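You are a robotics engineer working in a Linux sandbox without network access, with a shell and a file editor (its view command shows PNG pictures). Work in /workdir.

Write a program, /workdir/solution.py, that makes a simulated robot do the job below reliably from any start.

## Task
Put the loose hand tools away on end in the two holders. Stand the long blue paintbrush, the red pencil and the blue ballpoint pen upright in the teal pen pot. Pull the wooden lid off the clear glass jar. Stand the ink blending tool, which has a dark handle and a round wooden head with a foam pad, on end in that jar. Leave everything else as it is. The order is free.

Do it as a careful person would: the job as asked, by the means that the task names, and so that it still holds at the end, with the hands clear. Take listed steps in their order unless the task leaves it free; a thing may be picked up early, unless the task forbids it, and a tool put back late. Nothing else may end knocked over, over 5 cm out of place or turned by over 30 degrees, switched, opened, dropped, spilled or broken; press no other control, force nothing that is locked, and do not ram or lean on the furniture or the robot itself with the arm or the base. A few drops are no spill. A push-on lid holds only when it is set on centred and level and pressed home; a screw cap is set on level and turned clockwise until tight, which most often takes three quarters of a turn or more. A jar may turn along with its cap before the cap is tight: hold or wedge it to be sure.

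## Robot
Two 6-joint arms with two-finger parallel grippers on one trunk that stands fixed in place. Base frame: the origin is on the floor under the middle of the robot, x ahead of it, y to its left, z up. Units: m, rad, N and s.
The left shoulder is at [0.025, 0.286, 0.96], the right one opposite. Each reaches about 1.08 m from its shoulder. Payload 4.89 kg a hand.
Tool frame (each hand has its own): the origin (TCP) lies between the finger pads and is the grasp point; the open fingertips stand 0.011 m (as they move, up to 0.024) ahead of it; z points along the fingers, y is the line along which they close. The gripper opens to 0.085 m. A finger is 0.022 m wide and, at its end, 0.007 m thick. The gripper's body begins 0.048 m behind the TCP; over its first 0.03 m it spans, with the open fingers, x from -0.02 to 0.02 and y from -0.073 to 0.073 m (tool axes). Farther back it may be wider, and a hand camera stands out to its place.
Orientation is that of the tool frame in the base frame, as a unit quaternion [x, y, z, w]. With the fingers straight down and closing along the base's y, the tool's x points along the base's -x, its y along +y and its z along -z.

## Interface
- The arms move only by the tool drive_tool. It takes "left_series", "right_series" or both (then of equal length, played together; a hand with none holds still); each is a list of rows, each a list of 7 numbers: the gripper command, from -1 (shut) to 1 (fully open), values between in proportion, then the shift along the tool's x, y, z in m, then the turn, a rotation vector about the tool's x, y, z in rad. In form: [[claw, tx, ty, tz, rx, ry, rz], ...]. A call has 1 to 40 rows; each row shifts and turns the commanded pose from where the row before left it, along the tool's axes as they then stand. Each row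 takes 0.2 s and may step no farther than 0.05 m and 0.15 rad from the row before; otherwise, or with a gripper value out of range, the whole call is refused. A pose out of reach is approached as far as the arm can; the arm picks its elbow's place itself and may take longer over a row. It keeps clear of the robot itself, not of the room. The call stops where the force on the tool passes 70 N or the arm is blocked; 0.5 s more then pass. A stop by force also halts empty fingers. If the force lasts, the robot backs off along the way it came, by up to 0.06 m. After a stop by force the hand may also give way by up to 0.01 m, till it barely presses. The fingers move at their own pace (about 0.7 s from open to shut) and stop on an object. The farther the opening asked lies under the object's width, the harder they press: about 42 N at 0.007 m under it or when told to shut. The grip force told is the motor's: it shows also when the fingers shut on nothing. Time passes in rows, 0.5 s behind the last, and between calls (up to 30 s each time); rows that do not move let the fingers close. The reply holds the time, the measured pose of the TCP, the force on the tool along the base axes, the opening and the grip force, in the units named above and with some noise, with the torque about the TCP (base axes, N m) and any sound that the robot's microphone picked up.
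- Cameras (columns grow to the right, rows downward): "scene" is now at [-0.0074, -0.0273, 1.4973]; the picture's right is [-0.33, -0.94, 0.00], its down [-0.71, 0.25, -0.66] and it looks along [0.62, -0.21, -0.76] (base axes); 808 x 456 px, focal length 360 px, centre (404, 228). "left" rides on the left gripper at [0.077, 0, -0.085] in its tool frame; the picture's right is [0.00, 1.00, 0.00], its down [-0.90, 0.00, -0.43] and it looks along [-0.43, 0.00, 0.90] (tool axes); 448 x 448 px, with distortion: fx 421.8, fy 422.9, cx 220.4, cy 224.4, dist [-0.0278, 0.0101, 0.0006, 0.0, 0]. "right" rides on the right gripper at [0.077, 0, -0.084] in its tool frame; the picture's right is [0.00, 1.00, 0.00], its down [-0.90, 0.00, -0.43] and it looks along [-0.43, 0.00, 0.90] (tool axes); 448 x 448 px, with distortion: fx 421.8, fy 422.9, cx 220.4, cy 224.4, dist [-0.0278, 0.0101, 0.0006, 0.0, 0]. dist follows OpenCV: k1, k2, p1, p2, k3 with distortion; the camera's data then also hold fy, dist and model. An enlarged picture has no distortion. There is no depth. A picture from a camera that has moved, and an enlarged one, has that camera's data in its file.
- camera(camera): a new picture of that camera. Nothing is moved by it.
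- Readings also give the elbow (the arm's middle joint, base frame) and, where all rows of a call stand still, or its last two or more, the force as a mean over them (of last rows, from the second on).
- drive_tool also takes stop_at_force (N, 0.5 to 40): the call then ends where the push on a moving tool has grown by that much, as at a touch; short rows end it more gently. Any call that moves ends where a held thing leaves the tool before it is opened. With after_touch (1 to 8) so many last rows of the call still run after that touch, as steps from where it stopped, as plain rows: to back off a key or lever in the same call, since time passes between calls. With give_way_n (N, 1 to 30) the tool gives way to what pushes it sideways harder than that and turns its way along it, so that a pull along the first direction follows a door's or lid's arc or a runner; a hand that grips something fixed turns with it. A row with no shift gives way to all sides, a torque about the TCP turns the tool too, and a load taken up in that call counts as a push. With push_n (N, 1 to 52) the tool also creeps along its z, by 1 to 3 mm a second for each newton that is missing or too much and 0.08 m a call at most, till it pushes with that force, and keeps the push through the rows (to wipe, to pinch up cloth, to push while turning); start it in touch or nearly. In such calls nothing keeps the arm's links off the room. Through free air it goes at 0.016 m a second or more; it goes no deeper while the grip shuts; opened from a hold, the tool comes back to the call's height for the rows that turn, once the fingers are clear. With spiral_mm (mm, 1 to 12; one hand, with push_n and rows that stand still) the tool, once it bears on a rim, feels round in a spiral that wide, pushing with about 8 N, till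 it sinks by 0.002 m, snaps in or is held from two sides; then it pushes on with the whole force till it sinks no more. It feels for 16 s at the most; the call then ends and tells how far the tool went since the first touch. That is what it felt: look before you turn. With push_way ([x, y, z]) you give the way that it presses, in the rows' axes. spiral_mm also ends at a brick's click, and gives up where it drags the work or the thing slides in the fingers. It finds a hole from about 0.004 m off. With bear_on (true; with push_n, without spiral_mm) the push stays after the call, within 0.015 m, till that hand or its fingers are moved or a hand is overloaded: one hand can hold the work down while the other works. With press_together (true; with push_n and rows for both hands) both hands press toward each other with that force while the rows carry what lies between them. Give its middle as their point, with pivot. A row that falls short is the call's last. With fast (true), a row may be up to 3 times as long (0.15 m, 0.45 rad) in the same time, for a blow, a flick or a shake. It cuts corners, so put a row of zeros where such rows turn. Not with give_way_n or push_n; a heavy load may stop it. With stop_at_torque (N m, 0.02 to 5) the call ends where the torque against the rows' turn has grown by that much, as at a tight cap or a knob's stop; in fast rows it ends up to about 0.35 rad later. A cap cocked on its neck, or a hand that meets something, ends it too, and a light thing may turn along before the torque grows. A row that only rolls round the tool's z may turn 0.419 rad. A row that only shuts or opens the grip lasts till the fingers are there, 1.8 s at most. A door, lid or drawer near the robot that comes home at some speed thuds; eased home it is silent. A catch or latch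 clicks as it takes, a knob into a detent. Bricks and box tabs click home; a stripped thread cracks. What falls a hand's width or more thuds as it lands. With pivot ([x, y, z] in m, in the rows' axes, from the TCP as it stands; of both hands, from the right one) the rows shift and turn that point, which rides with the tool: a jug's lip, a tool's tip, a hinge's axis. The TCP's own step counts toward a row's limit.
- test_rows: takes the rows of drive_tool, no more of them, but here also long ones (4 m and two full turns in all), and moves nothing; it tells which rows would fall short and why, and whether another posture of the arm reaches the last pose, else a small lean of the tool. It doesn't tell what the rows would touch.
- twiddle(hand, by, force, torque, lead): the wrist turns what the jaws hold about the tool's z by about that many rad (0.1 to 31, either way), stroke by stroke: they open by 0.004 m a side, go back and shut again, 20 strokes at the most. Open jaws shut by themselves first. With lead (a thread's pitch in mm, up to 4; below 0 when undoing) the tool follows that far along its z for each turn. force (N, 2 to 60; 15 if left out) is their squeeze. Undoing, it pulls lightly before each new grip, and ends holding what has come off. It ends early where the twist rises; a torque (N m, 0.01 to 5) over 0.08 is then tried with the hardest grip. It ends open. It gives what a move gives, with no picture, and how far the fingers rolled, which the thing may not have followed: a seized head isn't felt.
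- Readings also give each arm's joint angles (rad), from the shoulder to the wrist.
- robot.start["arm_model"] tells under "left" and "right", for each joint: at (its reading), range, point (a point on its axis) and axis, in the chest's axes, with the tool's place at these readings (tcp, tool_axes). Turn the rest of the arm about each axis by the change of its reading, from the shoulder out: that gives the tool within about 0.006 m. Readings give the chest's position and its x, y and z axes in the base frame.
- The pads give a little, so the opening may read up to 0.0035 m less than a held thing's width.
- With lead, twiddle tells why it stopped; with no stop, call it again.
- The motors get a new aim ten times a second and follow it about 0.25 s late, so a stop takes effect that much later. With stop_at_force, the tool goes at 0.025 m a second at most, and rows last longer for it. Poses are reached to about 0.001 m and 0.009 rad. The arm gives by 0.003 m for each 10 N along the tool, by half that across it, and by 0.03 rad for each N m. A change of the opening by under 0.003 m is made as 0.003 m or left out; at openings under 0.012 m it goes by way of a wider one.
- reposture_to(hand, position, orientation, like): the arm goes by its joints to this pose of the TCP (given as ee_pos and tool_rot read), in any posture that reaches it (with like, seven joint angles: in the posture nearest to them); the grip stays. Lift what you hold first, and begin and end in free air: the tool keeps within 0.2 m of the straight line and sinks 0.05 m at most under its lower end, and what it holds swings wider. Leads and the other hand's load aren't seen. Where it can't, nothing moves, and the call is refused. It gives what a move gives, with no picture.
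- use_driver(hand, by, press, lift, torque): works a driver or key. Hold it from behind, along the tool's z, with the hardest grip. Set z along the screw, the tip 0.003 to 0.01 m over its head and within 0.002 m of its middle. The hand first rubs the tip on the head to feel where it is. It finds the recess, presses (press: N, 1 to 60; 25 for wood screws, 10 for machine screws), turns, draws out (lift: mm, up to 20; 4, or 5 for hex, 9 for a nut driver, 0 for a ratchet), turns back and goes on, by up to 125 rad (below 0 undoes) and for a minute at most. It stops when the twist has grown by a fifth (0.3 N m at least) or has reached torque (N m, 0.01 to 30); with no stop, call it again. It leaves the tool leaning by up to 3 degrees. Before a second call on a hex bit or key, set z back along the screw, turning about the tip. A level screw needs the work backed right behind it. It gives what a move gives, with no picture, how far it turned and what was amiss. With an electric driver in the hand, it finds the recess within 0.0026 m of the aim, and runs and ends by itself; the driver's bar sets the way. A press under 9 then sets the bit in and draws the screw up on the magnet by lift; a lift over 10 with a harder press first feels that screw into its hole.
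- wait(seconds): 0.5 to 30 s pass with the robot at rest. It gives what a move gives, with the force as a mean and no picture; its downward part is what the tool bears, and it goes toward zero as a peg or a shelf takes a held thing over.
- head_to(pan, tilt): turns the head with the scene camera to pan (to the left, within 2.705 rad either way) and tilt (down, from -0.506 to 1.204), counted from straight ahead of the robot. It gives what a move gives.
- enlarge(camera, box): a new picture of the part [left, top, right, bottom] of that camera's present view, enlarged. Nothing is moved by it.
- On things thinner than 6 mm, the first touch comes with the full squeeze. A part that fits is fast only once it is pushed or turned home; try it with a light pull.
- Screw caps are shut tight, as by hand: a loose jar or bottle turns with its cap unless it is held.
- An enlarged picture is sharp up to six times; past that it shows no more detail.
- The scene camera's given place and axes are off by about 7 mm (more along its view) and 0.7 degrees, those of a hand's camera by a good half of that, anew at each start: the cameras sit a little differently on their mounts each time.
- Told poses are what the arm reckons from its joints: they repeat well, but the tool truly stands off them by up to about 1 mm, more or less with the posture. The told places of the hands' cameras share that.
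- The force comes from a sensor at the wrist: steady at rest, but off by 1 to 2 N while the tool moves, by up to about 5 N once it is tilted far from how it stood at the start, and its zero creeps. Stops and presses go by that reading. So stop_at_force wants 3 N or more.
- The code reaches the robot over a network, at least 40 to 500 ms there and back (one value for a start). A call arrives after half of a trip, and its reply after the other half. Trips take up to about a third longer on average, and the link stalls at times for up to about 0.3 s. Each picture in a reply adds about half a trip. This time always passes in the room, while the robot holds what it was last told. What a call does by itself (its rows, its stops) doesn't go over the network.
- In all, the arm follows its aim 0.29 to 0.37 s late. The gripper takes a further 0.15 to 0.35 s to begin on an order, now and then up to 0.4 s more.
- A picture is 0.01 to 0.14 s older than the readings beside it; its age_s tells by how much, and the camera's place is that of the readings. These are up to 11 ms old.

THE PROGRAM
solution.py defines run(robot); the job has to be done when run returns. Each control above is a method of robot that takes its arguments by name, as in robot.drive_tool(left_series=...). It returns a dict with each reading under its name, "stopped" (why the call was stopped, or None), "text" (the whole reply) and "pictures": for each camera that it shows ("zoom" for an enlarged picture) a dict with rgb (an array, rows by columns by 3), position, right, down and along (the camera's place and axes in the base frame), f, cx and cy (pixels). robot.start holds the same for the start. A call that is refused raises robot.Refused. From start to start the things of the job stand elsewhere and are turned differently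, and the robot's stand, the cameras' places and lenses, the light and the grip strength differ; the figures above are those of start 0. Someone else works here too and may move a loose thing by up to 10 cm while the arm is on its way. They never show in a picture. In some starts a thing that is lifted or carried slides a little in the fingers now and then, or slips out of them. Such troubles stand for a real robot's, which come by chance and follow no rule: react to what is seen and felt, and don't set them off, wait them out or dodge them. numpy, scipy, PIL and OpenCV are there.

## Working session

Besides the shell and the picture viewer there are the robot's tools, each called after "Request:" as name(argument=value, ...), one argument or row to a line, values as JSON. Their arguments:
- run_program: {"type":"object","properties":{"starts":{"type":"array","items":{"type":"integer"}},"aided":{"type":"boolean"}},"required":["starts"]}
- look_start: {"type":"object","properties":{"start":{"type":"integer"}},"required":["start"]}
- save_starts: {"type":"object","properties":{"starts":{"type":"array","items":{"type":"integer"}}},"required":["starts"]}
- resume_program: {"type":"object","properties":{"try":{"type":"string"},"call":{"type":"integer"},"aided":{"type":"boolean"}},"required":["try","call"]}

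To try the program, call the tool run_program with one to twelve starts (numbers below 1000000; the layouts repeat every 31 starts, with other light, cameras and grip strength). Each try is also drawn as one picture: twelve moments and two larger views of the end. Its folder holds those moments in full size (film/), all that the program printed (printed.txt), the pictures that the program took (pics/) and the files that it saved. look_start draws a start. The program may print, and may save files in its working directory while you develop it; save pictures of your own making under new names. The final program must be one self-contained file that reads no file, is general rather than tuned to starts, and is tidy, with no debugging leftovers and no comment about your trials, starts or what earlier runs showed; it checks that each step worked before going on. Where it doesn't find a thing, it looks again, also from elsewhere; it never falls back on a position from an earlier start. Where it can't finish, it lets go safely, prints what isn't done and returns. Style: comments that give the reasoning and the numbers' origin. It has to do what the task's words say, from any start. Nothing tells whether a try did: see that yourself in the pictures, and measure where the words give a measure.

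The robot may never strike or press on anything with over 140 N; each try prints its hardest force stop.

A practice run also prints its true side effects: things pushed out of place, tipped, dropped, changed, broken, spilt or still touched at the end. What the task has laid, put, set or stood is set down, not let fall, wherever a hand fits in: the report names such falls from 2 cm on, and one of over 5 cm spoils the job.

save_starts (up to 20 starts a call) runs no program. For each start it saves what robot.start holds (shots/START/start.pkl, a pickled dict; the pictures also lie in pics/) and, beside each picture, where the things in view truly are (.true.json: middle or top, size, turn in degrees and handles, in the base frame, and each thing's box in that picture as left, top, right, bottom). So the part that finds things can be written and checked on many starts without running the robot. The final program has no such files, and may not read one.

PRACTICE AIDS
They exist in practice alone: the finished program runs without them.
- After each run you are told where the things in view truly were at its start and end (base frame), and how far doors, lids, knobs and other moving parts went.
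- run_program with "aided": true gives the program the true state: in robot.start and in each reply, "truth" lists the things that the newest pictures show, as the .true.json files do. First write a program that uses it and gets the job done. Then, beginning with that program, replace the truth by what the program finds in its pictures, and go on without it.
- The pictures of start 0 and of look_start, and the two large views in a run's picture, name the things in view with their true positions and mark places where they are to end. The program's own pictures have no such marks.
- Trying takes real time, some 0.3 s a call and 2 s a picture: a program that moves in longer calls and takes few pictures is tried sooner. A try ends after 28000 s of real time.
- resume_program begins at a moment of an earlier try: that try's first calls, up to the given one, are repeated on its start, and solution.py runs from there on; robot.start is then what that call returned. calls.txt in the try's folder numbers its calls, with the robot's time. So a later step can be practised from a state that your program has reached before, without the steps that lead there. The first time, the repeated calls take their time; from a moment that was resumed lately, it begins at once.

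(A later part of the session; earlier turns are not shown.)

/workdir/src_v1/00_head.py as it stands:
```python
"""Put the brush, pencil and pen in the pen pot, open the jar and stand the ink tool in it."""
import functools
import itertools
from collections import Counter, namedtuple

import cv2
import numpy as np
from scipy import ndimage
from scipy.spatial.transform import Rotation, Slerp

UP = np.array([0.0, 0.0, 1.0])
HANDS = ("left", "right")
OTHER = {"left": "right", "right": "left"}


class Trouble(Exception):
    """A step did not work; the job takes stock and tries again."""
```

```bash
cd /workdir; echo ----; cat /tmp/sim1.txt | cut -c1-220 | head -150; wc -l src/*
```

```text
----
 31 jar    t397 cpu27 lid4 ink P5 ink 10 penP5 pen13 pencP2 penc16 painP2 pain16  
 32 jar    t406 cpu19 lid9 ink P5 ink 10 penP3 pen14 pencP3 penc13 painP2 pain17  
 33 pen    t412 cpu20 lid6 ink P6 ink 8 penP7 pen12 pencP2 penc15 painP2 pain17  
 34 paintb t450 cpu26 lid5 ink P5 ink 12 penP3 pen13 pencP2 penc18 painP2 pain16  
 35 pencil t455 cpu23 lid7 ink P5 ink 11 penP6 pen13 pencP3 penc14 painP6 pain15  
 36 pencil t1193 cpu45 lid4 ink P2 penP3 pen12 pencP2 penc16 painP3 pain13  find the ink blending tool: the ink blending tool was not found || find the ink blending tool: the ink blending tool was not found || find the i
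 37 ink bl t402 cpu21 lid4 ink P6 ink 10 penP6 pen13 pencP2 penc15 painP2 pain16  
 38 jar    t396 cpu23 lid5 ink P5 ink 8 penP3 pen14 pencP4 penc13 painP6 pain15  
 39 pencil t409 cpu26 lid4 ink P5 ink 10 penP3 pen14 pencP2 penc16 painP6 pain16  
 40 pen    t451 cpu22 lid5 ink P5 ink 9 penP3 pen13 pencP3 penc13 painP2 pain15  
 41 pot    t409 cpu23 lid4 ink P5 ink 11 penP4 pen13 pencP4 penc16 painP2 pain15  
 42 ink bl t431 cpu34 lid5 ink P4 ink 11 penP3 pen13 pencP3 penc14 painP3 pain14  
 43 pen    t411 cpu21 lid6 ink P5 ink 9 penP3 pen16 pencP3 penc14 painP3 pain13  
 44 ink bl t482 cpu29 lid5 penP2 pen18 pencP5 penc11 painP6 pain16 ink P6 ink 12  stand the ink blending tool in the jar: no hand can take the ink blending tool || stand the ink blending tool in the jar: no hand can take
 45 ink bl t401 cpu20 lid4 ink P5 ink 8 penP3 pen13 pencP3 penc13 painP3 pain15  
 46 ink bl t456 cpu34 lid8 ink P5 ink 11 penP2 pen19 pencP3 penc15 painP2 pain18  
 47 ink bl t438 cpu28 lid4 ink P4 ink 12 penP3 pen13 pencP2 penc14 painP3 pain16  
 48 pen    t466 cpu24 lid4 ink P5 ink 13 penP4 pen13 pencP2 penc15 painP6 pain19  
 49 jar    t467 cpu28 lid5 ink P5 ink 13 penP6 pen15 pencP3 penc16 painP2 pain19  
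 50 jar    t406 cpu23 lid4 ink P5 ink 10 penP6 pen15 pencP2 penc15 painP4 pain13  
 51 jar    t453 cpu34 lid9 ink P5 ink 12 penP2 pen20 pencP3 penc12 painP3 pain16  
 52 ink bl t406 cpu20 lid4 ink P6 ink 11 penP4 pen13 pencP2 penc15 painP3 pain16  
 53 pot    t395 cpu27 lid5 ink P5 ink 9 penP3 pen13 pencP3 penc13 painP5 pain13  
 54 pencil t423 cpu26 lid4 ink P5 ink 11 penP5 pen13 pencP2 penc18 painP6 pain15  
 55 paintb t461 cpu28 lid5 ink P5 ink 11 penP3 pen14 pencP3 penc15 painP3 pain18  
 56 pen    t448 cpu26 lid6 ink P5 ink 12 penP5 pen11 pencP3 penc12 painP2 pain15  
 57 pen    t409 cpu21 lid4 ink P5 ink 10 penP5 pen12 pencP7 penc13 painP2 pain15  
 58 ink bl t411 cpu24 lid5 ink P5 ink 9 penP3 pen16 pencP3 penc16 painP6 pain18  
 59 pot    t1284 cpu39 lid6 ink P6 ink 12 penP8 pencP5 penc12 painP3 pain17  find the pen: the pen was not found || find the pen: the pen was not found || find the pen: the pen was not found || stand the pen in the pot: 
 60 pen    t399 cpu25 lid4 ink P5 ink 10 penP7 pen11 pencP2 penc15 painP2 pain16  
 61 pot    t452 cpu20 lid5 ink P5 ink 8 penP5 pen13 pencP2 penc17 painP2 pain15  
 62 ink bl t413 cpu25 lid5 ink P5 ink 10 penP5 pen16 pencP2 penc18 painP2 pain15  
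 63 jar    t405 cpu21 lid4 ink P5 ink 11 penP5 pen11 pencP3 penc14 painP2 pain17  
 64 jar    t427 cpu20 lid4 ink P7 ink 12 penP8 pen12 pencP2 penc15 painP2 pain17  
 65 ink bl t439 cpu27 lid5 ink P6 ink 12 penP3 pen12 pencP3 penc15 painP2 pain16  
 66 pen    t454 cpu28 lid4 ink P5 ink 11 penP6 pen13 pencP3 penc14 painP6 pain15  
 67 ink bl t399 cpu27 lid4 ink P6 ink 9 penP3 pen12 pencP2 penc17 painP3 pain13  
 68 jar    t412 cpu21 lid7 ink P7 ink 12 penP6 pen13 pencP2 penc15 painP2 pain15  
 69 ink bl t402 cpu24 lid6 ink P7 ink 9 penP3 pen14 pencP4 penc13 painP6 pain16  
 70 pot    t413 cpu26 lid4 ink P5 ink 9 penP3 pen14 pencP2 penc17 painP6 pain15  
 71 pen    t450 cpu20 lid6 ink P5 ink 9 penP3 pen12 pencP3 penc15 painP3 pain15  
 72 ink bl t413 cpu20 lid4 ink P6 ink 12 penP4 pen13 pencP3 penc14 painP2 pain14  
 73 pencil t429 cpu29 lid5 ink P5 ink 12 penP3 pen13 pencP3 penc14 painP3 pain13  
 74 pen    t407 cpu19 lid4 ink P5 ink 9 penP4 pen16 pencP2 penc14 painP3 pain14  
 75 pot    t417 cpu25 lid5 ink P5 ink 12 penP2 pen17 pencP5 penc12 painP6 pain16  
 76 pen    t408 cpu16 lid4 ink P7 ink 11 penP3 pen13 pencP3 penc13 painP3 pain15  
 77 ink bl t457 cpu30 lid7 ink P5 ink 12 penP2 pen19 pencP3 penc15 painP2 pain17  
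 78 jar    t448 cpu31 lid4 ink P5 ink 12 penP3 pen13 pencP2 penc14 painP7 pain20  
 79 pot    t473 cpu23 lid4 ink P5 ink 12 penP3 pen16 pencP2 penc18 painP6 pain15  
 80 paintb t457 cpu23 lid5 ink P5 ink 13 penP6 pen15 pencP2 penc16 painP2 pain19  
 81 ink bl t401 cpu16 lid4 ink P6 ink 9 penP3 pen15 pencP2 penc15 painP4 pain13  
 82 ink bl t463 cpu21 lid4 ink P6 ink 12 penP2 pen18 pencP4 penc15 painP2 pain17  
 83 ink bl t412 cpu17 lid4 ink P6 ink 11 penP4 pen13 pencP2 penc15 painP3 pain16  
 84 jar    t399 cpu22 lid5 ink P5 ink 10 penP4 pen12 pencP3 penc13 painP5 pain15  
 85 pen    t416 cpu22 lid4 ink P5 ink 11 penP4 pen13 pencP2 penc14 painP4 pain14  
 86 pencil t465 cpu23 lid7 ink P5 ink 12 penP3 pen13 pencP2 penc14 painP2 pain18  
 87 paintb t455 cpu25 lid9 ink P5 ink 12 penP3 pen13 pencP3 penc17 painP2 pain18  
 88 jar    t464 cpu22 lid7 ink P5 ink 10 penP8 pen15 pencP6 penc15 painP2 pain15  
 89 pencil t394 cpu19 lid4 ink P5 ink 9 penP3 pen16 pencP3 penc13 painP3 pain14  
 90 pot    t443 cpu20 lid7 ink P5 ink 10 penP3 pen13 pencP5 penc12 painP4 pain15  
 91 jar    t412 cpu25 lid4 ink P5 ink 9 penP2 pen17 pencP2 penc16 painP5 pain13  
 92 jar    t448 cpu20 lid5 ink P5 ink 8 penP5 pen13 pencP2 penc16 painP2 pain15  
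    20 src/00_head.py
   106 src/10_geometry.py
   129 src/20_arm.py
   105 src/25_things.py
   299 src/30_motion.py
   399 src/40_vision.py
   362 src/50_plan.py
   298 src/60_eyes.py
   343 src/70_job.py
  2061 total
```

```bash
cd /workdir; cat src/00_head.py src/10_geometry.py src/20_arm.py src/25_things.py
```

```text
"""Put the brush, pencil and pen in the pen pot, open the jar and stand the ink tool in it."""
import contextlib
import functools
import itertools
from collections import Counter, defaultdict, namedtuple

import cv2
import numpy as np
from scipy import ndimage
from scipy.spatial.transform import Rotation, Slerp

UP = np.array([0.0, 0.0, 1.0])
HANDS = ("left", "right")
OTHER = {"left": "right", "right": "left"}


class Trouble(Exception):
    """A step did not work; the job takes stock and tries again."""


# ---------------------------------------------------------------------------------------------
# Poses are 4 x 4 matrices in the base frame. Most helpers also take stacks of them.
# ---------------------------------------------------------------------------------------------

def unit(v):
    v = np.asarray(v, float)
    return v / np.maximum(np.linalg.norm(v, axis=-1, keepdims=True), 1e-12)


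def dot(a, b):
    return np.sum(a * b, axis=-1)


def heading(angle):
    """The level unit vector at this angle from the base's x."""
    angle = np.asarray(angle, float)
    return np.stack([np.cos(angle), np.sin(angle), np.zeros_like(angle)], -1)


def angle_between(a, b):
    return np.arccos(np.clip(dot(unit(a), unit(b)), -1, 1))


def flat_distance(a, b):
    return np.linalg.norm(np.asarray(a)[..., :2] - np.asarray(b)[..., :2], axis=-1)


def make_pose(origin, y_axis, z_axis):
    origin, y, z = np.broadcast_arrays(origin, unit(y_axis), unit(z_axis))
    pose = np.zeros(origin.shape[:-1] + (4, 4))
    pose[..., :3, :] = np.stack([np.cross(y, z), y, z, origin], -1)
    pose[..., 3, 3] = 1
    return pose


def reaching(origin, azimuth, tilt=0.0, flip=1):
    """The hand with its fingers tilted from straight down toward an azimuth, closing on a level
    line. The camera is on the upper side, or with flip -1 on the lower."""
    tilt, flip, way = np.asarray(tilt)[..., None], np.asarray(flip)[..., None], heading(azimuth)
    return make_pose(origin, flip * np.cross(way, UP), np.sin(tilt) * way - np.cos(tilt) * UP)


def azimuth_of(v):
    return np.arctan2(v[..., 1], v[..., 0])


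def combinations(*choices):
    """Every combination of the choices, as one flat array for each."""
    return [grid.ravel() for grid in np.meshgrid(*choices, indexing="ij")]


def circle(count):
    return np.arange(count) * 2 * np.pi / count


def shifted(pose, by):
    by = np.asarray(by, float)
    pose = np.array(np.broadcast_to(pose, np.broadcast_shapes(pose.shape[:-2], by.shape[:-1]) + (4, 4)))
    pose[..., :3, 3] += by
    return pose


def backed(pose, distance):
    """The pose drawn back along its fingers."""
    return shifted(pose, -np.asarray(distance)[..., None] * pose[..., :3, 2])


def turned(pose, turn, about):
    """The pose turned by a rotation vector (base axes) about a point."""
    rotation = Rotation.from_rotvec(turn).as_matrix()
    motion = np.zeros(rotation.shape[:-2] + (4, 4))
    motion[..., :3, :3] = rotation
    motion[..., :3, 3] = about - np.einsum("...ij,...j->...i", rotation, about)
    motion[..., 3, 3] = 1
    return motion @ pose


def to_base(pose, point):
    return np.einsum("...ij,...j->...i", pose[..., :3, :3], point) + pose[..., :3, 3]


def to_local(pose, point):
    return np.einsum("...ji,...j->...i", pose[..., :3, :3], point - pose[..., :3, 3])


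def straight(start, end, spacing=0.01):
    """Poses on the straight way between two; 1 rad of turn counts as 0.3 m."""
    turn = Rotation.from_matrix(end[:3, :3] @ start[:3, :3].T).as_rotvec()
    shift = end[:3, 3] - start[:3, 3]
    count = int(max(np.linalg.norm(shift), 0.3 * np.linalg.norm(turn)) / spacing) + 2
    share = np.linspace(0, 1, count)[:, None]
    return shifted(turned(start, share * turn, start[:3, 3]), share * shift)


def rows_along(path):
    """The shift and the turn from each pose of a path to the next, along its own axes."""
    steps = np.linalg.inv(path[:-1]) @ path[1:]
    return np.hstack([steps[:, :3, 3], Rotation.from_matrix(steps[:, :3, :3]).as_rotvec()])


def segment_distance(points, a, b):
    span = b - a
    share = np.clip(dot(points - a, span) / max(dot(span, span), 1e-12), 0, 1)
    return np.linalg.norm(points - a - share[..., None] * span, axis=-1)


# ---------------------------------------------------------------------------------------------
# The arms: kinematics and a body of spheres, to plan moves that keep off the room.
# ---------------------------------------------------------------------------------------------

FULL_OPENING = 0.085
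PAD_HALF_WIDTH = 0.011
CAMERA_PLACE = np.array([0.077, 0, -0.085])
SQUINT = 0.365          # from the fingers' direction to the middle of the view that they leave free


def tip_ahead(opening):
    """How far the fingertips stand ahead of the TCP. They swing on links of 0.057 m, which
    gives the told 0.011 m when open and 0.024 m when shut."""
    return 0.024 - 0.057 + np.sqrt(0.057 ** 2 - (opening / 2 - 0.006) ** 2)


def gripper_spheres(opening):
    """Rows of x, y, z and radius in the tool frame. The fingers' 16 rows come first."""
    tip, half = tip_ahead(opening), opening / 2
    rows = []
    for side in (-1, 1):
        for x in (-0.0075, 0.0075):
            rows += [[x, side * (half + 0.0035), tip - back, 0.0035] for back in (0.0035, 0.015)]
        rows += [[x, side * (half + 0.007), tip - 0.03, 0.008] for x in (-0.005, 0.005)]
        rows += [[x, side * (half + 0.016), tip - 0.05, 0.014] for x in (-0.006, 0.006)]
    for side in (-1, 1):
        rows += [[0, side * (0.5 * half + 0.032), -0.062, 0.021], [0, side * 0.04, -0.088, 0.022]]
    rows += [[0, 0, -0.078, 0.028], [0, 0, -0.105, 0.04], [0, 0, -0.135, 0.042]]
    rows += [[0.082, 0, -0.096, 0.028], [0.05, 0, -0.115, 0.018]]    # the camera and its bracket
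    return np.array(rows)


FINGER_SPHERES = 16
WRIST_SPHERES = 12      # the last of an arm's spheres


class Arm:
    """One arm, in the posture family that it starts in: elbow up and wrist unflipped."""

    # Joints are kept this far inside their ranges. The elbow (third) and the wrist's bend
    # (fifth) also keep off their singular, stretched-out positions.
    JOINT_MARGIN = 0.12
    LEAST_ELBOW = 0.3
    LEAST_WRIST = 0.3
    MOST_ROLL = 2.93        # the controller turns the last joint by up to 2.967 rad

    def __init__(self, model, chest):
        used = [0, 1, 3, 4, 5, 6]                   # the third of the seven joints is fixed
        points = np.array(model["point"])[used]
        self.side = np.sign(points[0, 1])
        self.base = points[0] + chest
        lengths = np.linalg.norm(np.diff(points, axis=0), axis=1)
        across = -self.side * np.array(model["axis"][1])
        self.shoulder_in, self.elbow_in, _, self.wrist_in = (points[1:5] - points[0]) @ across
        self.upper = np.sqrt(lengths[1] ** 2 - (self.shoulder_in - self.elbow_in) ** 2)
        self.fore = lengths[2]
        self.link = abs((points[5] - points[4]) @ np.array(model["axis"][5]))
        self.tool = abs((np.array(model["tcp"]) - points[4]) @ np.array(model["axis"][6]))
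        self.limits = np.array(model["range"])[used] + [self.JOINT_MARGIN, -self.JOINT_MARGIN]
        self.limits[2, 0] = self.LEAST_ELBOW
        self.limits[4] = self.LEAST_WRIST, np.pi - self.LEAST_WRIST
        self.limits[5] = -self.MOST_ROLL, self.MOST_ROLL

    def _skeleton(self, q):
        out = heading(-self.side * q[..., 0])
        left = np.cross(UP, out)
        inward = -self.side * left

        def slanted(angle):
            return np.sin(angle)[..., None] * out + np.cos(angle)[..., None] * UP

        upper = self.upper * slanted(q[..., 1])
        shoulder = self.base + self.shoulder_in * inward
        elbow = self.base + self.elbow_in * inward + upper
        wrist1 = elbow + self.fore * slanted(q[..., 1] + q[..., 2])
        wrist2 = wrist1 + (self.wrist_in - self.elbow_in) * inward
        link = slanted(q[..., 1] + q[..., 2] - q[..., 3] + np.pi / 2)
        centre = wrist2 + self.link * link
        z = np.sin(q[..., 4, None]) * np.cross(left, link) + np.cos(q[..., 4, None]) * inward
        x = -np.cos(q[..., 5, None]) * link + self.side * np.sin(q[..., 5, None]) * np.cross(z, link)
        # Each link as a capsule: its two ends, its radius and how many spheres stand for it.
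        capsules = [(shoulder, shoulder + upper, 0.062, 6),
                    (shoulder + upper, elbow, 0.065, 3),
                    (elbow, wrist1, 0.046, 9),
                    (wrist1 - 0.015 * inward, wrist2, 0.046, 4),
                    (wrist2 - 0.015 * link, centre, 0.046, 4),
                    (centre - 0.015 * z, centre + 0.08 * z, 0.043, 4)]
        return make_pose(centre + self.tool * z, np.cross(z, x), z), capsules

    def forward(self, q):
        return self._skeleton(q)[0]

    def inverse(self, pose):
        """Joint angles for the poses, and whether each is within reach and the limits."""
        x, z = pose[..., :3, 0], pose[..., :3, 2]
        centre = pose[..., :3, 3] - self.tool * z - self.base
        sideways = self.wrist_in / np.maximum(np.linalg.norm(centre[..., :2], axis=-1), 1e-6)
        azimuth = np.arctan2(centre[..., 1], centre[..., 0]) + self.side * np.arcsin(np.minimum(sideways, 1))
        out = heading(azimuth)
        left = np.cross(UP, out)
        link = unit(np.cross(z, left))
        wrist = centre - self.link * link
        r, h = dot(wrist, out), wrist[..., 2]
        cosine = (r * r + h * h - self.upper ** 2 - self.fore ** 2) / (2 * self.upper * self.fore)
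        elbow = np.arccos(np.clip(cosine, -1, 1))
        lift = np.arctan2(r, h) - np.arctan2(self.fore * np.sin(elbow), self.upper + self.fore * np.cos(elbow))
        pitch = lift + elbow - np.arctan2(dot(link, out), link[..., 2]) + np.pi / 2
        lowest = self.limits[3].mean() - np.pi
        q = np.stack([-self.side * azimuth, lift, elbow, (pitch - lowest) % (2 * np.pi) + lowest,
                      np.arccos(np.clip(-self.side * dot(z, left), -1, 1)),
                      np.arctan2(self.side * dot(x, np.cross(z, link)), -dot(x, link))], -1)
        return q, (sideways < 1) & np.all((q >= self.limits[:, 0]) & (q <= self.limits[:, 1]), -1)

    def strain(self, q):
        """A cost that is 0 for easy postures and grows to 1 for each joint at its limit."""
        room = np.minimum(q - self.limits[:, 0], self.limits[:, 1] - q)
        return np.sum(np.clip(1 - room / 0.45, 0, 1) ** 2, -1)

    def spheres(self, q, on_tool):
        """Centres and radii of the spheres that ride on the tool, and then of the links."""
        pose, capsules = self._skeleton(q)
        centres = [to_base(pose[..., None, :, :], on_tool[:, :3])]
        radii = [on_tool[:, 3]]
        for a, b, radius, count in capsules:
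            centres.append(a[..., None, :] + np.linspace(0, 1, count)[:, None] * (b - a)[..., None, :])
            radii.append(np.full(count, radius))
        return np.concatenate(centres, -2), np.concatenate(radii)


# ---------------------------------------------------------------------------------------------
# The things of the job. Their sizes were measured in close pictures; no place is assumed.
# ---------------------------------------------------------------------------------------------

TABLE = 0.76            # height of the table top
CAN_RADIUS = 0.04       # of pot, jar and lid alike
BORE = 0.0365           # inner radius of pot and jar
FLOOR = 0.004           # height of their floors
HEIGHT = {"pot": 0.098, "jar": 0.094, "closed jar": 0.11, "lid": 0.026}
LID_RIM = 0.016         # the part of the lid that stands out of the jar; the rest is its plug

BLUE, RED, DARK, GREY, TEAL, LID_WOOD, NAVY, IN_VIEW = range(8)     # the layers of a picture

# Where a tool is: the end that goes down in the holder, and the way from there to its top.
Line = namedtuple("Line", "foot axis")
# An upright cylinder on the table. A solid one has a bore below 0.
Can = namedtuple("Can", "centre height bore")


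def table_grid(low, high, step):
    """Points of the table between two corners, as rows by columns."""
    x, y = np.meshgrid(np.arange(low[0], high[0], step), np.arange(low[1], high[1], step), indexing="ij")
    return np.stack([x, y, np.full(x.shape, TABLE)], -1)


def on_table(xy):
    xy = np.asarray(xy, float)[..., :2]
    return np.concatenate([xy, np.full(xy.shape[:-1] + (1,), TABLE)], -1)


def line_to_base(pose, line):
    return Line(to_base(pose, line.foot), to_base(pose, line.axis) - pose[..., :3, 3])


def line_to_local(pose, line):
    return Line(to_local(pose, line.foot), to_local(pose, line.axis + pose[..., :3, 3]))


def stands(line):
    return bool(np.all(line.axis[..., 2] > 0.7))


def part_of(lines, index):
    return Line(lines.foot[index], lines.axis[index])


class Tool:
    """A hand tool as a round body with bands of colour, given in mm from its foot.

    outline: rows of distance and radius. bands: rows of start, end, layer and weight, the main
    colour first. pinches: where one hand may pick it off the table, the best place first. grip: where the other takes it
    over, far enough up to stand it in the holder. depth: how far behind the fingertips that point
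    then is (the pads are 37 mm long). slants: the angles that it may then make with the fingers.
    slope: how it lies.
    """

    def __init__(self, name, holder, outline, bands, pinches, grip, depth=16, slants=(0.55, 0.85), slope=0.0):
        self.name, self.holder, self.slope = name, holder, slope
        self.outline = np.array(outline) / 1000
        self.bands = [(start / 1000, end / 1000, layer, weight) for start, end, layer, weight in bands]
        self.pinches, self.grip, self.depth = np.array(pinches) / 1000, grip / 1000, depth / 1000
        self.slants = sorted({sign * slant for slant in slants for sign in (-1, 1)})
        self.length, self.girth = self.outline.max(0)
        self.colour = bands[0][2]

    def radius(self, along):
        return np.interp(along, *self.outline.T)

    def point(self, line, along):
        return line.foot + np.asarray(along)[..., None] * line.axis

    def middle(self, line):
        return self.point(line, self.length / 2)

    def points(self, line, count=12):
        """Points along its axis; for a stack of lines, along the last axis but one."""
        return line.foot[..., None, :] + np.linspace(0, self.length, count)[:, None] * line.axis[..., None, :]

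    def spheres(self, line):
        return np.column_stack([self.points(line), self.radius(np.linspace(0, self.length, 12))])

    def lying(self, middle, yaw):
        """The line of the tool at rest on the table."""
        axis = np.cos(self.slope) * heading(yaw) - np.sin(self.slope) * UP
        foot = np.asarray(middle) - self.length / 2 * axis
        foot[..., 2] = TABLE + self.girth
        return Line(foot, axis)


# The ink tool stands on its foam. It is shorter than the jar, so only fingers that come from above
# can put it in, and a deeper grip would bring their knuckles onto the rim. It lies on its head and the bulb of its handle, hence the slope.
INK = Tool("ink blending tool", "jar", [(0, 16), (27, 16), (29, 8), (38, 5.5), (68, 11.7), (76, 8), (79, 4)],
           [(42, 78, BLUE, 1)], pinches=(16, 68), grip=68, depth=12, slants=(0.0, 0.15), slope=0.07)
# The pen goes in tip down, the pencil point up, and the brush bristles up, so that they are not bent.
PEN = Tool("pen", "pot", [(0, 1), (18, 4.7), (134, 4.8), (142, 3)],
           [(53, 134, BLUE, 1), (18, 53, DARK, 1), (5, 18, GREY, 0.7)], pinches=(48, 28, 66, 130), grip=122)
PENCIL = Tool("pencil", "pot", [(0, 3.5), (157, 3.8), (172, 0.5)],
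              [(23, 157, RED, 1), (9, 23, GREY, 1)], pinches=(65, 35, 12, 100, 145), grip=138)
BRUSH = Tool("paintbrush", "pot", [(0, 1.6), (140, 4.5), (165, 4), (170, 3), (210, 3), (225, 1)],
             [(0, 165, BLUE, 1), (165, 196, GREY, 1)], pinches=(85, 55, 30, 140, 185), grip=155)

# From short to long, so that the hand is above what stands in the pot already.
TOOLS = (INK, PEN, PENCIL, BRUSH)
```

```bash
cd /workdir; cat src/30_motion.py
```

```text
# ---------------------------------------------------------------------------------------------
# The room as the planner knows it, and the moves through it.
# ---------------------------------------------------------------------------------------------

CLUTTER = 0.05          # the mallet, the tallest thing near the bare strip, is 0.04 m high


def box_gap(beside, above):
    """The signed distance to a solid, from those to its side and to its top."""
    return np.hypot(np.maximum(beside, 0), np.maximum(above, 0)) + np.minimum(np.maximum(beside, above), 0)


class Room:
    """The table and what stands or lies on it."""

    def __init__(self):
        # The things of the job are on a bare strip between the table's front edge and the craft
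        # things behind. Until the survey has measured both, all ahead counts as cluttered table.
        self.edge = self.back = 0.45
        self.cans = {}              # a Can for "pot", "jar" and, once it is off, "lid"
        self.tools = {}             # a Tool and its Line by name

    def inside(self, holder):
        """The names of the tools that stand in a holder."""
        return [name for name, (tool, line) in self.tools.items() if tool.holder == holder and holder in self.cans
                and stands(line) and flat_distance(line.foot, self.cans[holder].centre) < CAN_RADIUS]

    def put_can(self, name, centre, closed=False):
        """Enter a can's place. What stands in it has moved with it."""
        for inside in self.inside(name):
            tool, line = self.tools[inside]
            self.tools[inside] = tool, Line(line.foot + on_table(centre) - self.cans[name].centre, line.axis)
        solid = closed or name == "lid"
        self.cans[name] = Can(on_table(centre), HEIGHT["closed jar" if closed else name], -1 if solid else BORE)

    def jar_is_open(self):
        return "jar" in self.cans and self.cans["jar"].bore > 0

    def ground_gap(self, centres):
        x, z = centres[..., 0], centres[..., 2] - TABLE
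        return np.minimum(box_gap(self.edge - x, z), box_gap(self.back - x, z - CLUTTER))

    def things_gap(self, centres, ignore=()):
        gap = np.full(centres.shape[:-1], 1.0)
        for name, can in self.cans.items():
            if name not in ignore:
                out = flat_distance(centres, can.centre)
                beside = np.maximum(out - CAN_RADIUS, can.bore - out)
                gap = np.minimum(gap, box_gap(beside, centres[..., 2] - TABLE - can.height))
        for name, (tool, line) in self.tools.items():
            if name not in ignore:
                ends = tool.point(line, [tool.girth / 2, tool.length - tool.girth / 2])
                gap = np.minimum(gap, segment_distance(centres, *ends) - tool.girth)
        return gap

    def free_radius(self, points, ignore=()):
        """How far these points of the table are from the borders of the strip and all that is on it."""
        points = on_table(points) + 0.005 * UP
        gap = np.minimum(points[..., 0] - self.edge, self.back - points[..., 0])
        for name, can in self.cans.items():
            if name not in ignore:
                gap = np.minimum(gap, flat_distance(points, can.centre) - CAN_RADIUS)
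        return np.minimum(gap, self.things_gap(points, ignore))

    def region(self, near, reach):
        """The corners of the part within reach of a point where the job's things can be.

        That is the strip, as far to each side as the arms work, and the 0.1 m behind it that
        someone may have moved them to.
        """
        low, high = (self.edge - 0.01, -0.76), (self.back + 0.1, 0.5)
        near = np.clip(near[:2], low, high)
        return np.maximum(near - reach, low), np.minimum(near + reach, high)

    def spots(self, step):
        """A grid of points on the strip, as far to each side as the arms work in comfort."""
        return table_grid((self.edge + 0.05, -0.72), (self.back - 0.04, 0.46), step).reshape(-1, 3)


class Rig:
    """Both arms: their readings, what they hold, and planned moves."""

    ROW_SHIFT, ROW_TURN, MOST_ROWS = 0.045, 0.135, 40     # a tenth under drive_tool's limits
    MARGIN = 0.025                                        # kept to the room on free moves

    def __init__(self, robot, room):
        self.robot, self.room = robot, room
        self.reading = robot.start
        chest = np.array(robot.start["chest position"])
        self.arms = {hand: Arm(robot.start["arm_model"][hand], chest) for hand in HANDS}
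        self.asked = {hand: self.width(hand) for hand in HANDS}       # the opening asked for
        self.load = {hand: np.zeros((0, 4)) for hand in HANDS}        # held thing, as spheres
        self.random = np.random.default_rng(0)

    def pose(self, hand):
        pose = np.eye(4)
        pose[:3, :3] = Rotation.from_quat(self.reading[hand + "_tool_rot"]).as_matrix()
        pose[:3, 3] = self.reading[hand + "_ee_pos"]
        return pose

    def joints(self, hand):
        return np.array(self.reading[hand + "_joint angles"])[[0, 1, 3, 4, 5, 6]]

    def width(self, hand):
        return min(self.reading[hand + "_grip_width"], FULL_OPENING)

    def force(self, hand):
        return np.array(self.reading[hand + "_wrist_force"])

    def body(self, hand, loaded=True):
        """The spheres of an arm as it stands, with or without what it holds."""
        on_tool = np.vstack([gripper_spheres(self.width(hand))] + loaded * [self.load[hand]])
        return self.arms[hand].spheres(self.joints(hand), on_tool)

    def clearance(self, hand, q, opening=None, load=None, ignore=(), low=False, other=True):
        """The least gap between the arm at these joint angles and anything else.

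        `low` is for poses in which the fingers and the load are meant to be at the table.
        """
        load = self.load[hand] if load is None else load
        gripper = gripper_spheres(self.width(hand) if opening is None else opening)
        centres, radii = self.arms[hand].spheres(q, np.vstack([load, gripper]))
        first = len(load) + FINGER_SPHERES if low else 0
        gap = np.min(self.room.things_gap(centres, ignore) - radii, -1)
        gap = np.minimum(gap, (self.room.ground_gap(centres) - radii)[..., first:].min(-1))
        # The head lies within 0.2 m of the base's z, and the shoulders' beam reaches 0.17 m ahead.
        # Only the upper arm comes nearer. The hand has no business under the table top either.
        beam = box_gap(centres[..., 0] - 0.17, centres[..., 2] - 1.0)
        trunk = np.minimum(np.linalg.norm(centres[..., :2], axis=-1) - 0.2, beam) - radii
        on_tool = len(load) + len(gripper)
        gap = np.minimum(gap, np.minimum(trunk[..., :on_tool].min(-1), trunk[..., -WRIST_SPHERES:].min(-1)))
        gap = np.minimum(gap, centres[..., :on_tool, 2].min(-1) - TABLE + 0.02)
        if other:
            gap = np.minimum(gap, spheres_gap(centres, radii, *self.body(OTHER[hand])))
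        return gap

    def assess(self, hand, poses, **how):
        """Joint angles and clearance for poses; the clearance is -1 where out of reach."""
        q, reachable = self.arms[hand].inverse(poses)
        gap = np.full(reachable.shape, -1.0)
        if reachable.any():
            gap[reachable] = self.clearance(hand, q[reachable], **how)
        return q, gap

    def series(self, hand, rows):
        """Rows of shift and turn as the robot takes them, at the opening asked for."""
        claw = float(np.clip(2 * self.asked[hand] / FULL_OPENING - 1, -1, 1))
        return {hand + "_series": [[claw] + [float(value) for value in row] for row in rows]}

    def drive(self, hand, rows, **options):
        """Play rows of shift and turn. Returns why they were stopped, if they were."""
        for first in range(0, len(rows), self.MOST_ROWS):
            self.reading = self.robot.drive_tool(**self.series(hand, rows[first:first + self.MOST_ROWS]), **options)
            if self.reading["stopped"]:
                return self.reading["stopped"]
        return None

    def follow(self, hand, path, pace=1.0, **options):
        """Go along a path of poses that starts where the hand is, easing in and out."""
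        steps = np.linalg.norm(rows_along(path).reshape(-1, 2, 3), axis=-1) / [self.ROW_SHIFT, self.ROW_TURN]
        along = np.concatenate([[0], np.cumsum(steps.max(-1) / pace + 1e-9)])
        weights = [0.3, 0.7] + [1.0] * max(int(np.ceil(along[-1] - 2)), 0) + [0.7, 0.3]
        marks = np.minimum(np.cumsum([0] + weights) / sum(weights), 1) * along[-1]
        poses = np.tile(np.eye(4), (len(marks), 1, 1))
        poses[:, :3, 3] = np.stack([np.interp(marks, along, column) for column in path[:, :3, 3].T], -1)
        poses[:, :3, :3] = Slerp(along, Rotation.from_matrix(path[:, :3, :3]))(marks).as_matrix()
        return self.drive(hand, rows_along(poses), **options)

    def line(self, hand, goal, pace=1.0, **options):
        return self.follow(hand, straight(self.pose(hand), goal), pace, **options)

    def glide(self, hand, goal, pace=0.3):
        """Go straight to a pose where nothing should be in the way."""
        stopped = self.line(hand, goal, pace)
        if stopped:
            raise Trouble(f"the {hand} arm was stopped: {stopped}")

    def feel(self, hand, goal, last):
        """Go straight toward a pose, creeping over the last stretch. Tells if a touch stopped it.

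        The force reading is 2 N off in motion, so 5 N is the least that is surely a touch. A
        stop comes 0.35 s late, which at this creep is 0.002 m.
        """
        way = goal[:3, 3] - self.pose(hand)[:3, 3]
        if np.linalg.norm(way) > last + 0.003 and self.line(hand, shifted(goal, -last * unit(way)), 0.12,
                                                            stop_at_force=7):
            return True
        return bool(self.line(hand, goal, 0.025, stop_at_force=5))

    def grip(self, hand, opening):
        """Drive the fingers toward an opening and return the width that they stop at."""
        self.asked[hand] = opening
        self.drive(hand, np.zeros((2, 6)))
        return self.width(hand)

    def ways(self, hand, start, goal, ignore):
        """Paths of poses between two sets of joint angles that keep clear, the simplest first."""
        arm = self.arms[hand]
        ends = arm.forward(np.array([start, goal]))
        at_ends = self.clearance(hand, np.array([start, goal]), ignore=ignore)

        def through(*corners):
            return np.vstack([np.linspace(a, b, int(np.abs(b - a).max() / 0.025) + 2)[:-1]
                              for a, b in zip(corners, corners[1:])] + [corners[-1]])

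        def clear(*corners, over_table=True):
            q = through(*corners)
            path = arm.forward(q)
            # A load stays over the table if it can, so that a slip does not lose it.
            if len(self.load[hand]) and over_table:
                middle = self.load[hand][:, :3].mean(0)
                if to_base(path, middle)[:, 0].min() < min(self.room.edge + 0.04, *to_base(ends, middle)[:, 0]) - 0.005:
                    return False
            # Close to its ends a path may be as tight as they are.
            gone = np.linalg.norm(path[:, None, :3, 3] - ends[:, :3, 3], axis=-1)
            need = np.minimum(self.MARGIN, np.min(at_ends + 0.15 * gone, axis=1)) - 0.003
            return np.all(self.clearance(hand, q, ignore=ignore) >= need)

        def raised(q, by):
            pose = arm.forward(q)
            inward = unit((arm.base - pose[:3, 3]) * [1, 1, 0])
            vias, reachable = arm.inverse(shifted(pose, by * UP + np.outer([0, 0.05, 0.12], inward)))
            return list(vias[reachable][:1])

        simple = [[]]
        for by in (0.05, 0.1, 0.16, 0.24):
            first, last = raised(start, by), raised(goal, by)
            simple += [raised((start + goal) / 2, by), first, last, first + last]
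        yield from (arm.forward(through(start, *vias, goal)) for vias in simple if clear(start, *vias, goal))

        # Else a tree of clear ways grows from either end, toward chance postures, until they meet.
        trees = [[start]], [[goal]]
        for attempt in range(1500):
            own, other = trees[attempt % 2], trees[1 - attempt % 2]
            target = start + self.random.random() * (goal - start) + self.random.normal(0, 0.3 + attempt / 1500, 6)
            branch = min(own, key=lambda branch: np.linalg.norm(branch[-1] - target))
            node = branch[-1] + self.random.uniform(0.05, 0.6) * unit(target - branch[-1])
            node = np.clip(node, *arm.limits.T)
            check = functools.partial(clear, over_table=attempt < 700)
            if not check(branch[-1], node):
                continue
            own.append(branch + [node])
            meeting = min(other, key=lambda branch: np.linalg.norm(branch[-1] - node))
            if check(node, meeting[-1]):
                corners = (own[-1] + meeting[::-1])[::1 - 2 * (attempt % 2)]
                short = [0]
                while short[-1] < len(corners) - 1:         # cut the corners that can be cut
                    short.append(next(to for to in range(len(corners) - 1, 0, -1)
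                                      if to == short[-1] + 1 or check(corners[short[-1]], corners[to])))
                yield arm.forward(through(*(corners[index] for index in short)))

    def travel(self, hand, goal, pace=1.0, ignore=()):
        """Go to a pose through free air, by the first way that the robot too finds no fault with."""
        arm = self.arms[hand]
        start, (end, reachable) = arm.inverse(self.pose(hand))[0], arm.inverse(goal)
        for path in itertools.islice(self.ways(hand, start, end, ignore), 12 if reachable else 0):
            rows = rows_along(path[np.unique(np.linspace(0, len(path) - 1, self.MOST_ROWS).round().astype(int))])
            if "would fall short" not in self.robot.test_rows(**self.series(hand, rows))["text"]:
                break
        else:
            raise Trouble(f"no clear way for the {hand} arm")
        stopped = self.follow(hand, path, pace)
        if stopped:
            raise Trouble(f"the {hand} arm was stopped: {stopped}")
        miss = np.linalg.norm(self.pose(hand)[:3, 3] - goal[:3, 3])
        if miss > 0.02:
            raise Trouble(f"the {hand} arm fell {miss:.2f} m short")

    def park(self, hand):
        """Go to the side, where the arm is out of the head's view and the other arm's way."""
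        side = self.arms[hand].side
        goal = reaching(np.array([0.53, side * 0.49, 1.1]), np.pi + side * 0.4)
        if np.abs(self.pose(hand) - goal).max() > 0.04:
            self.travel(hand, goal)

    def park_both(self):
        """The arm that is in the other's way goes first."""
        try:
            self.park("left")
        except Trouble:
            self.park("right")
            self.park("left")
        self.park("right")

    def draw_clear(self, hand):
        """Go a short straight way, up or back along the fingers, whichever keeps clearest."""
        start = self.pose(hand)
        goals = [shifted(backed(start, back), up * UP) for back, up in ((0, 0.07), (0.08, 0), (0.06, 0.04), (0, 0))]
        gaps = [np.minimum(self.assess(hand, straight(start, goal))[1], 0.03) for goal in goals]
        self.line(hand, goals[np.argmax([gap.min() + gap.mean() for gap in gaps])], 0.2)


def spheres_gap(centres, radii, other_centres, other_radii):
    """The least gap between two sets of spheres, or between those of two stacks of sets."""
    squared = (dot(centres, centres)[..., None] + dot(other_centres, other_centres)[..., None, :]
               - 2 * centres @ np.swapaxes(other_centres, -1, -2))
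    return np.min(np.sqrt(np.maximum(squared, 0)) - radii[:, None] - other_radii, axis=(-1, -2))
```

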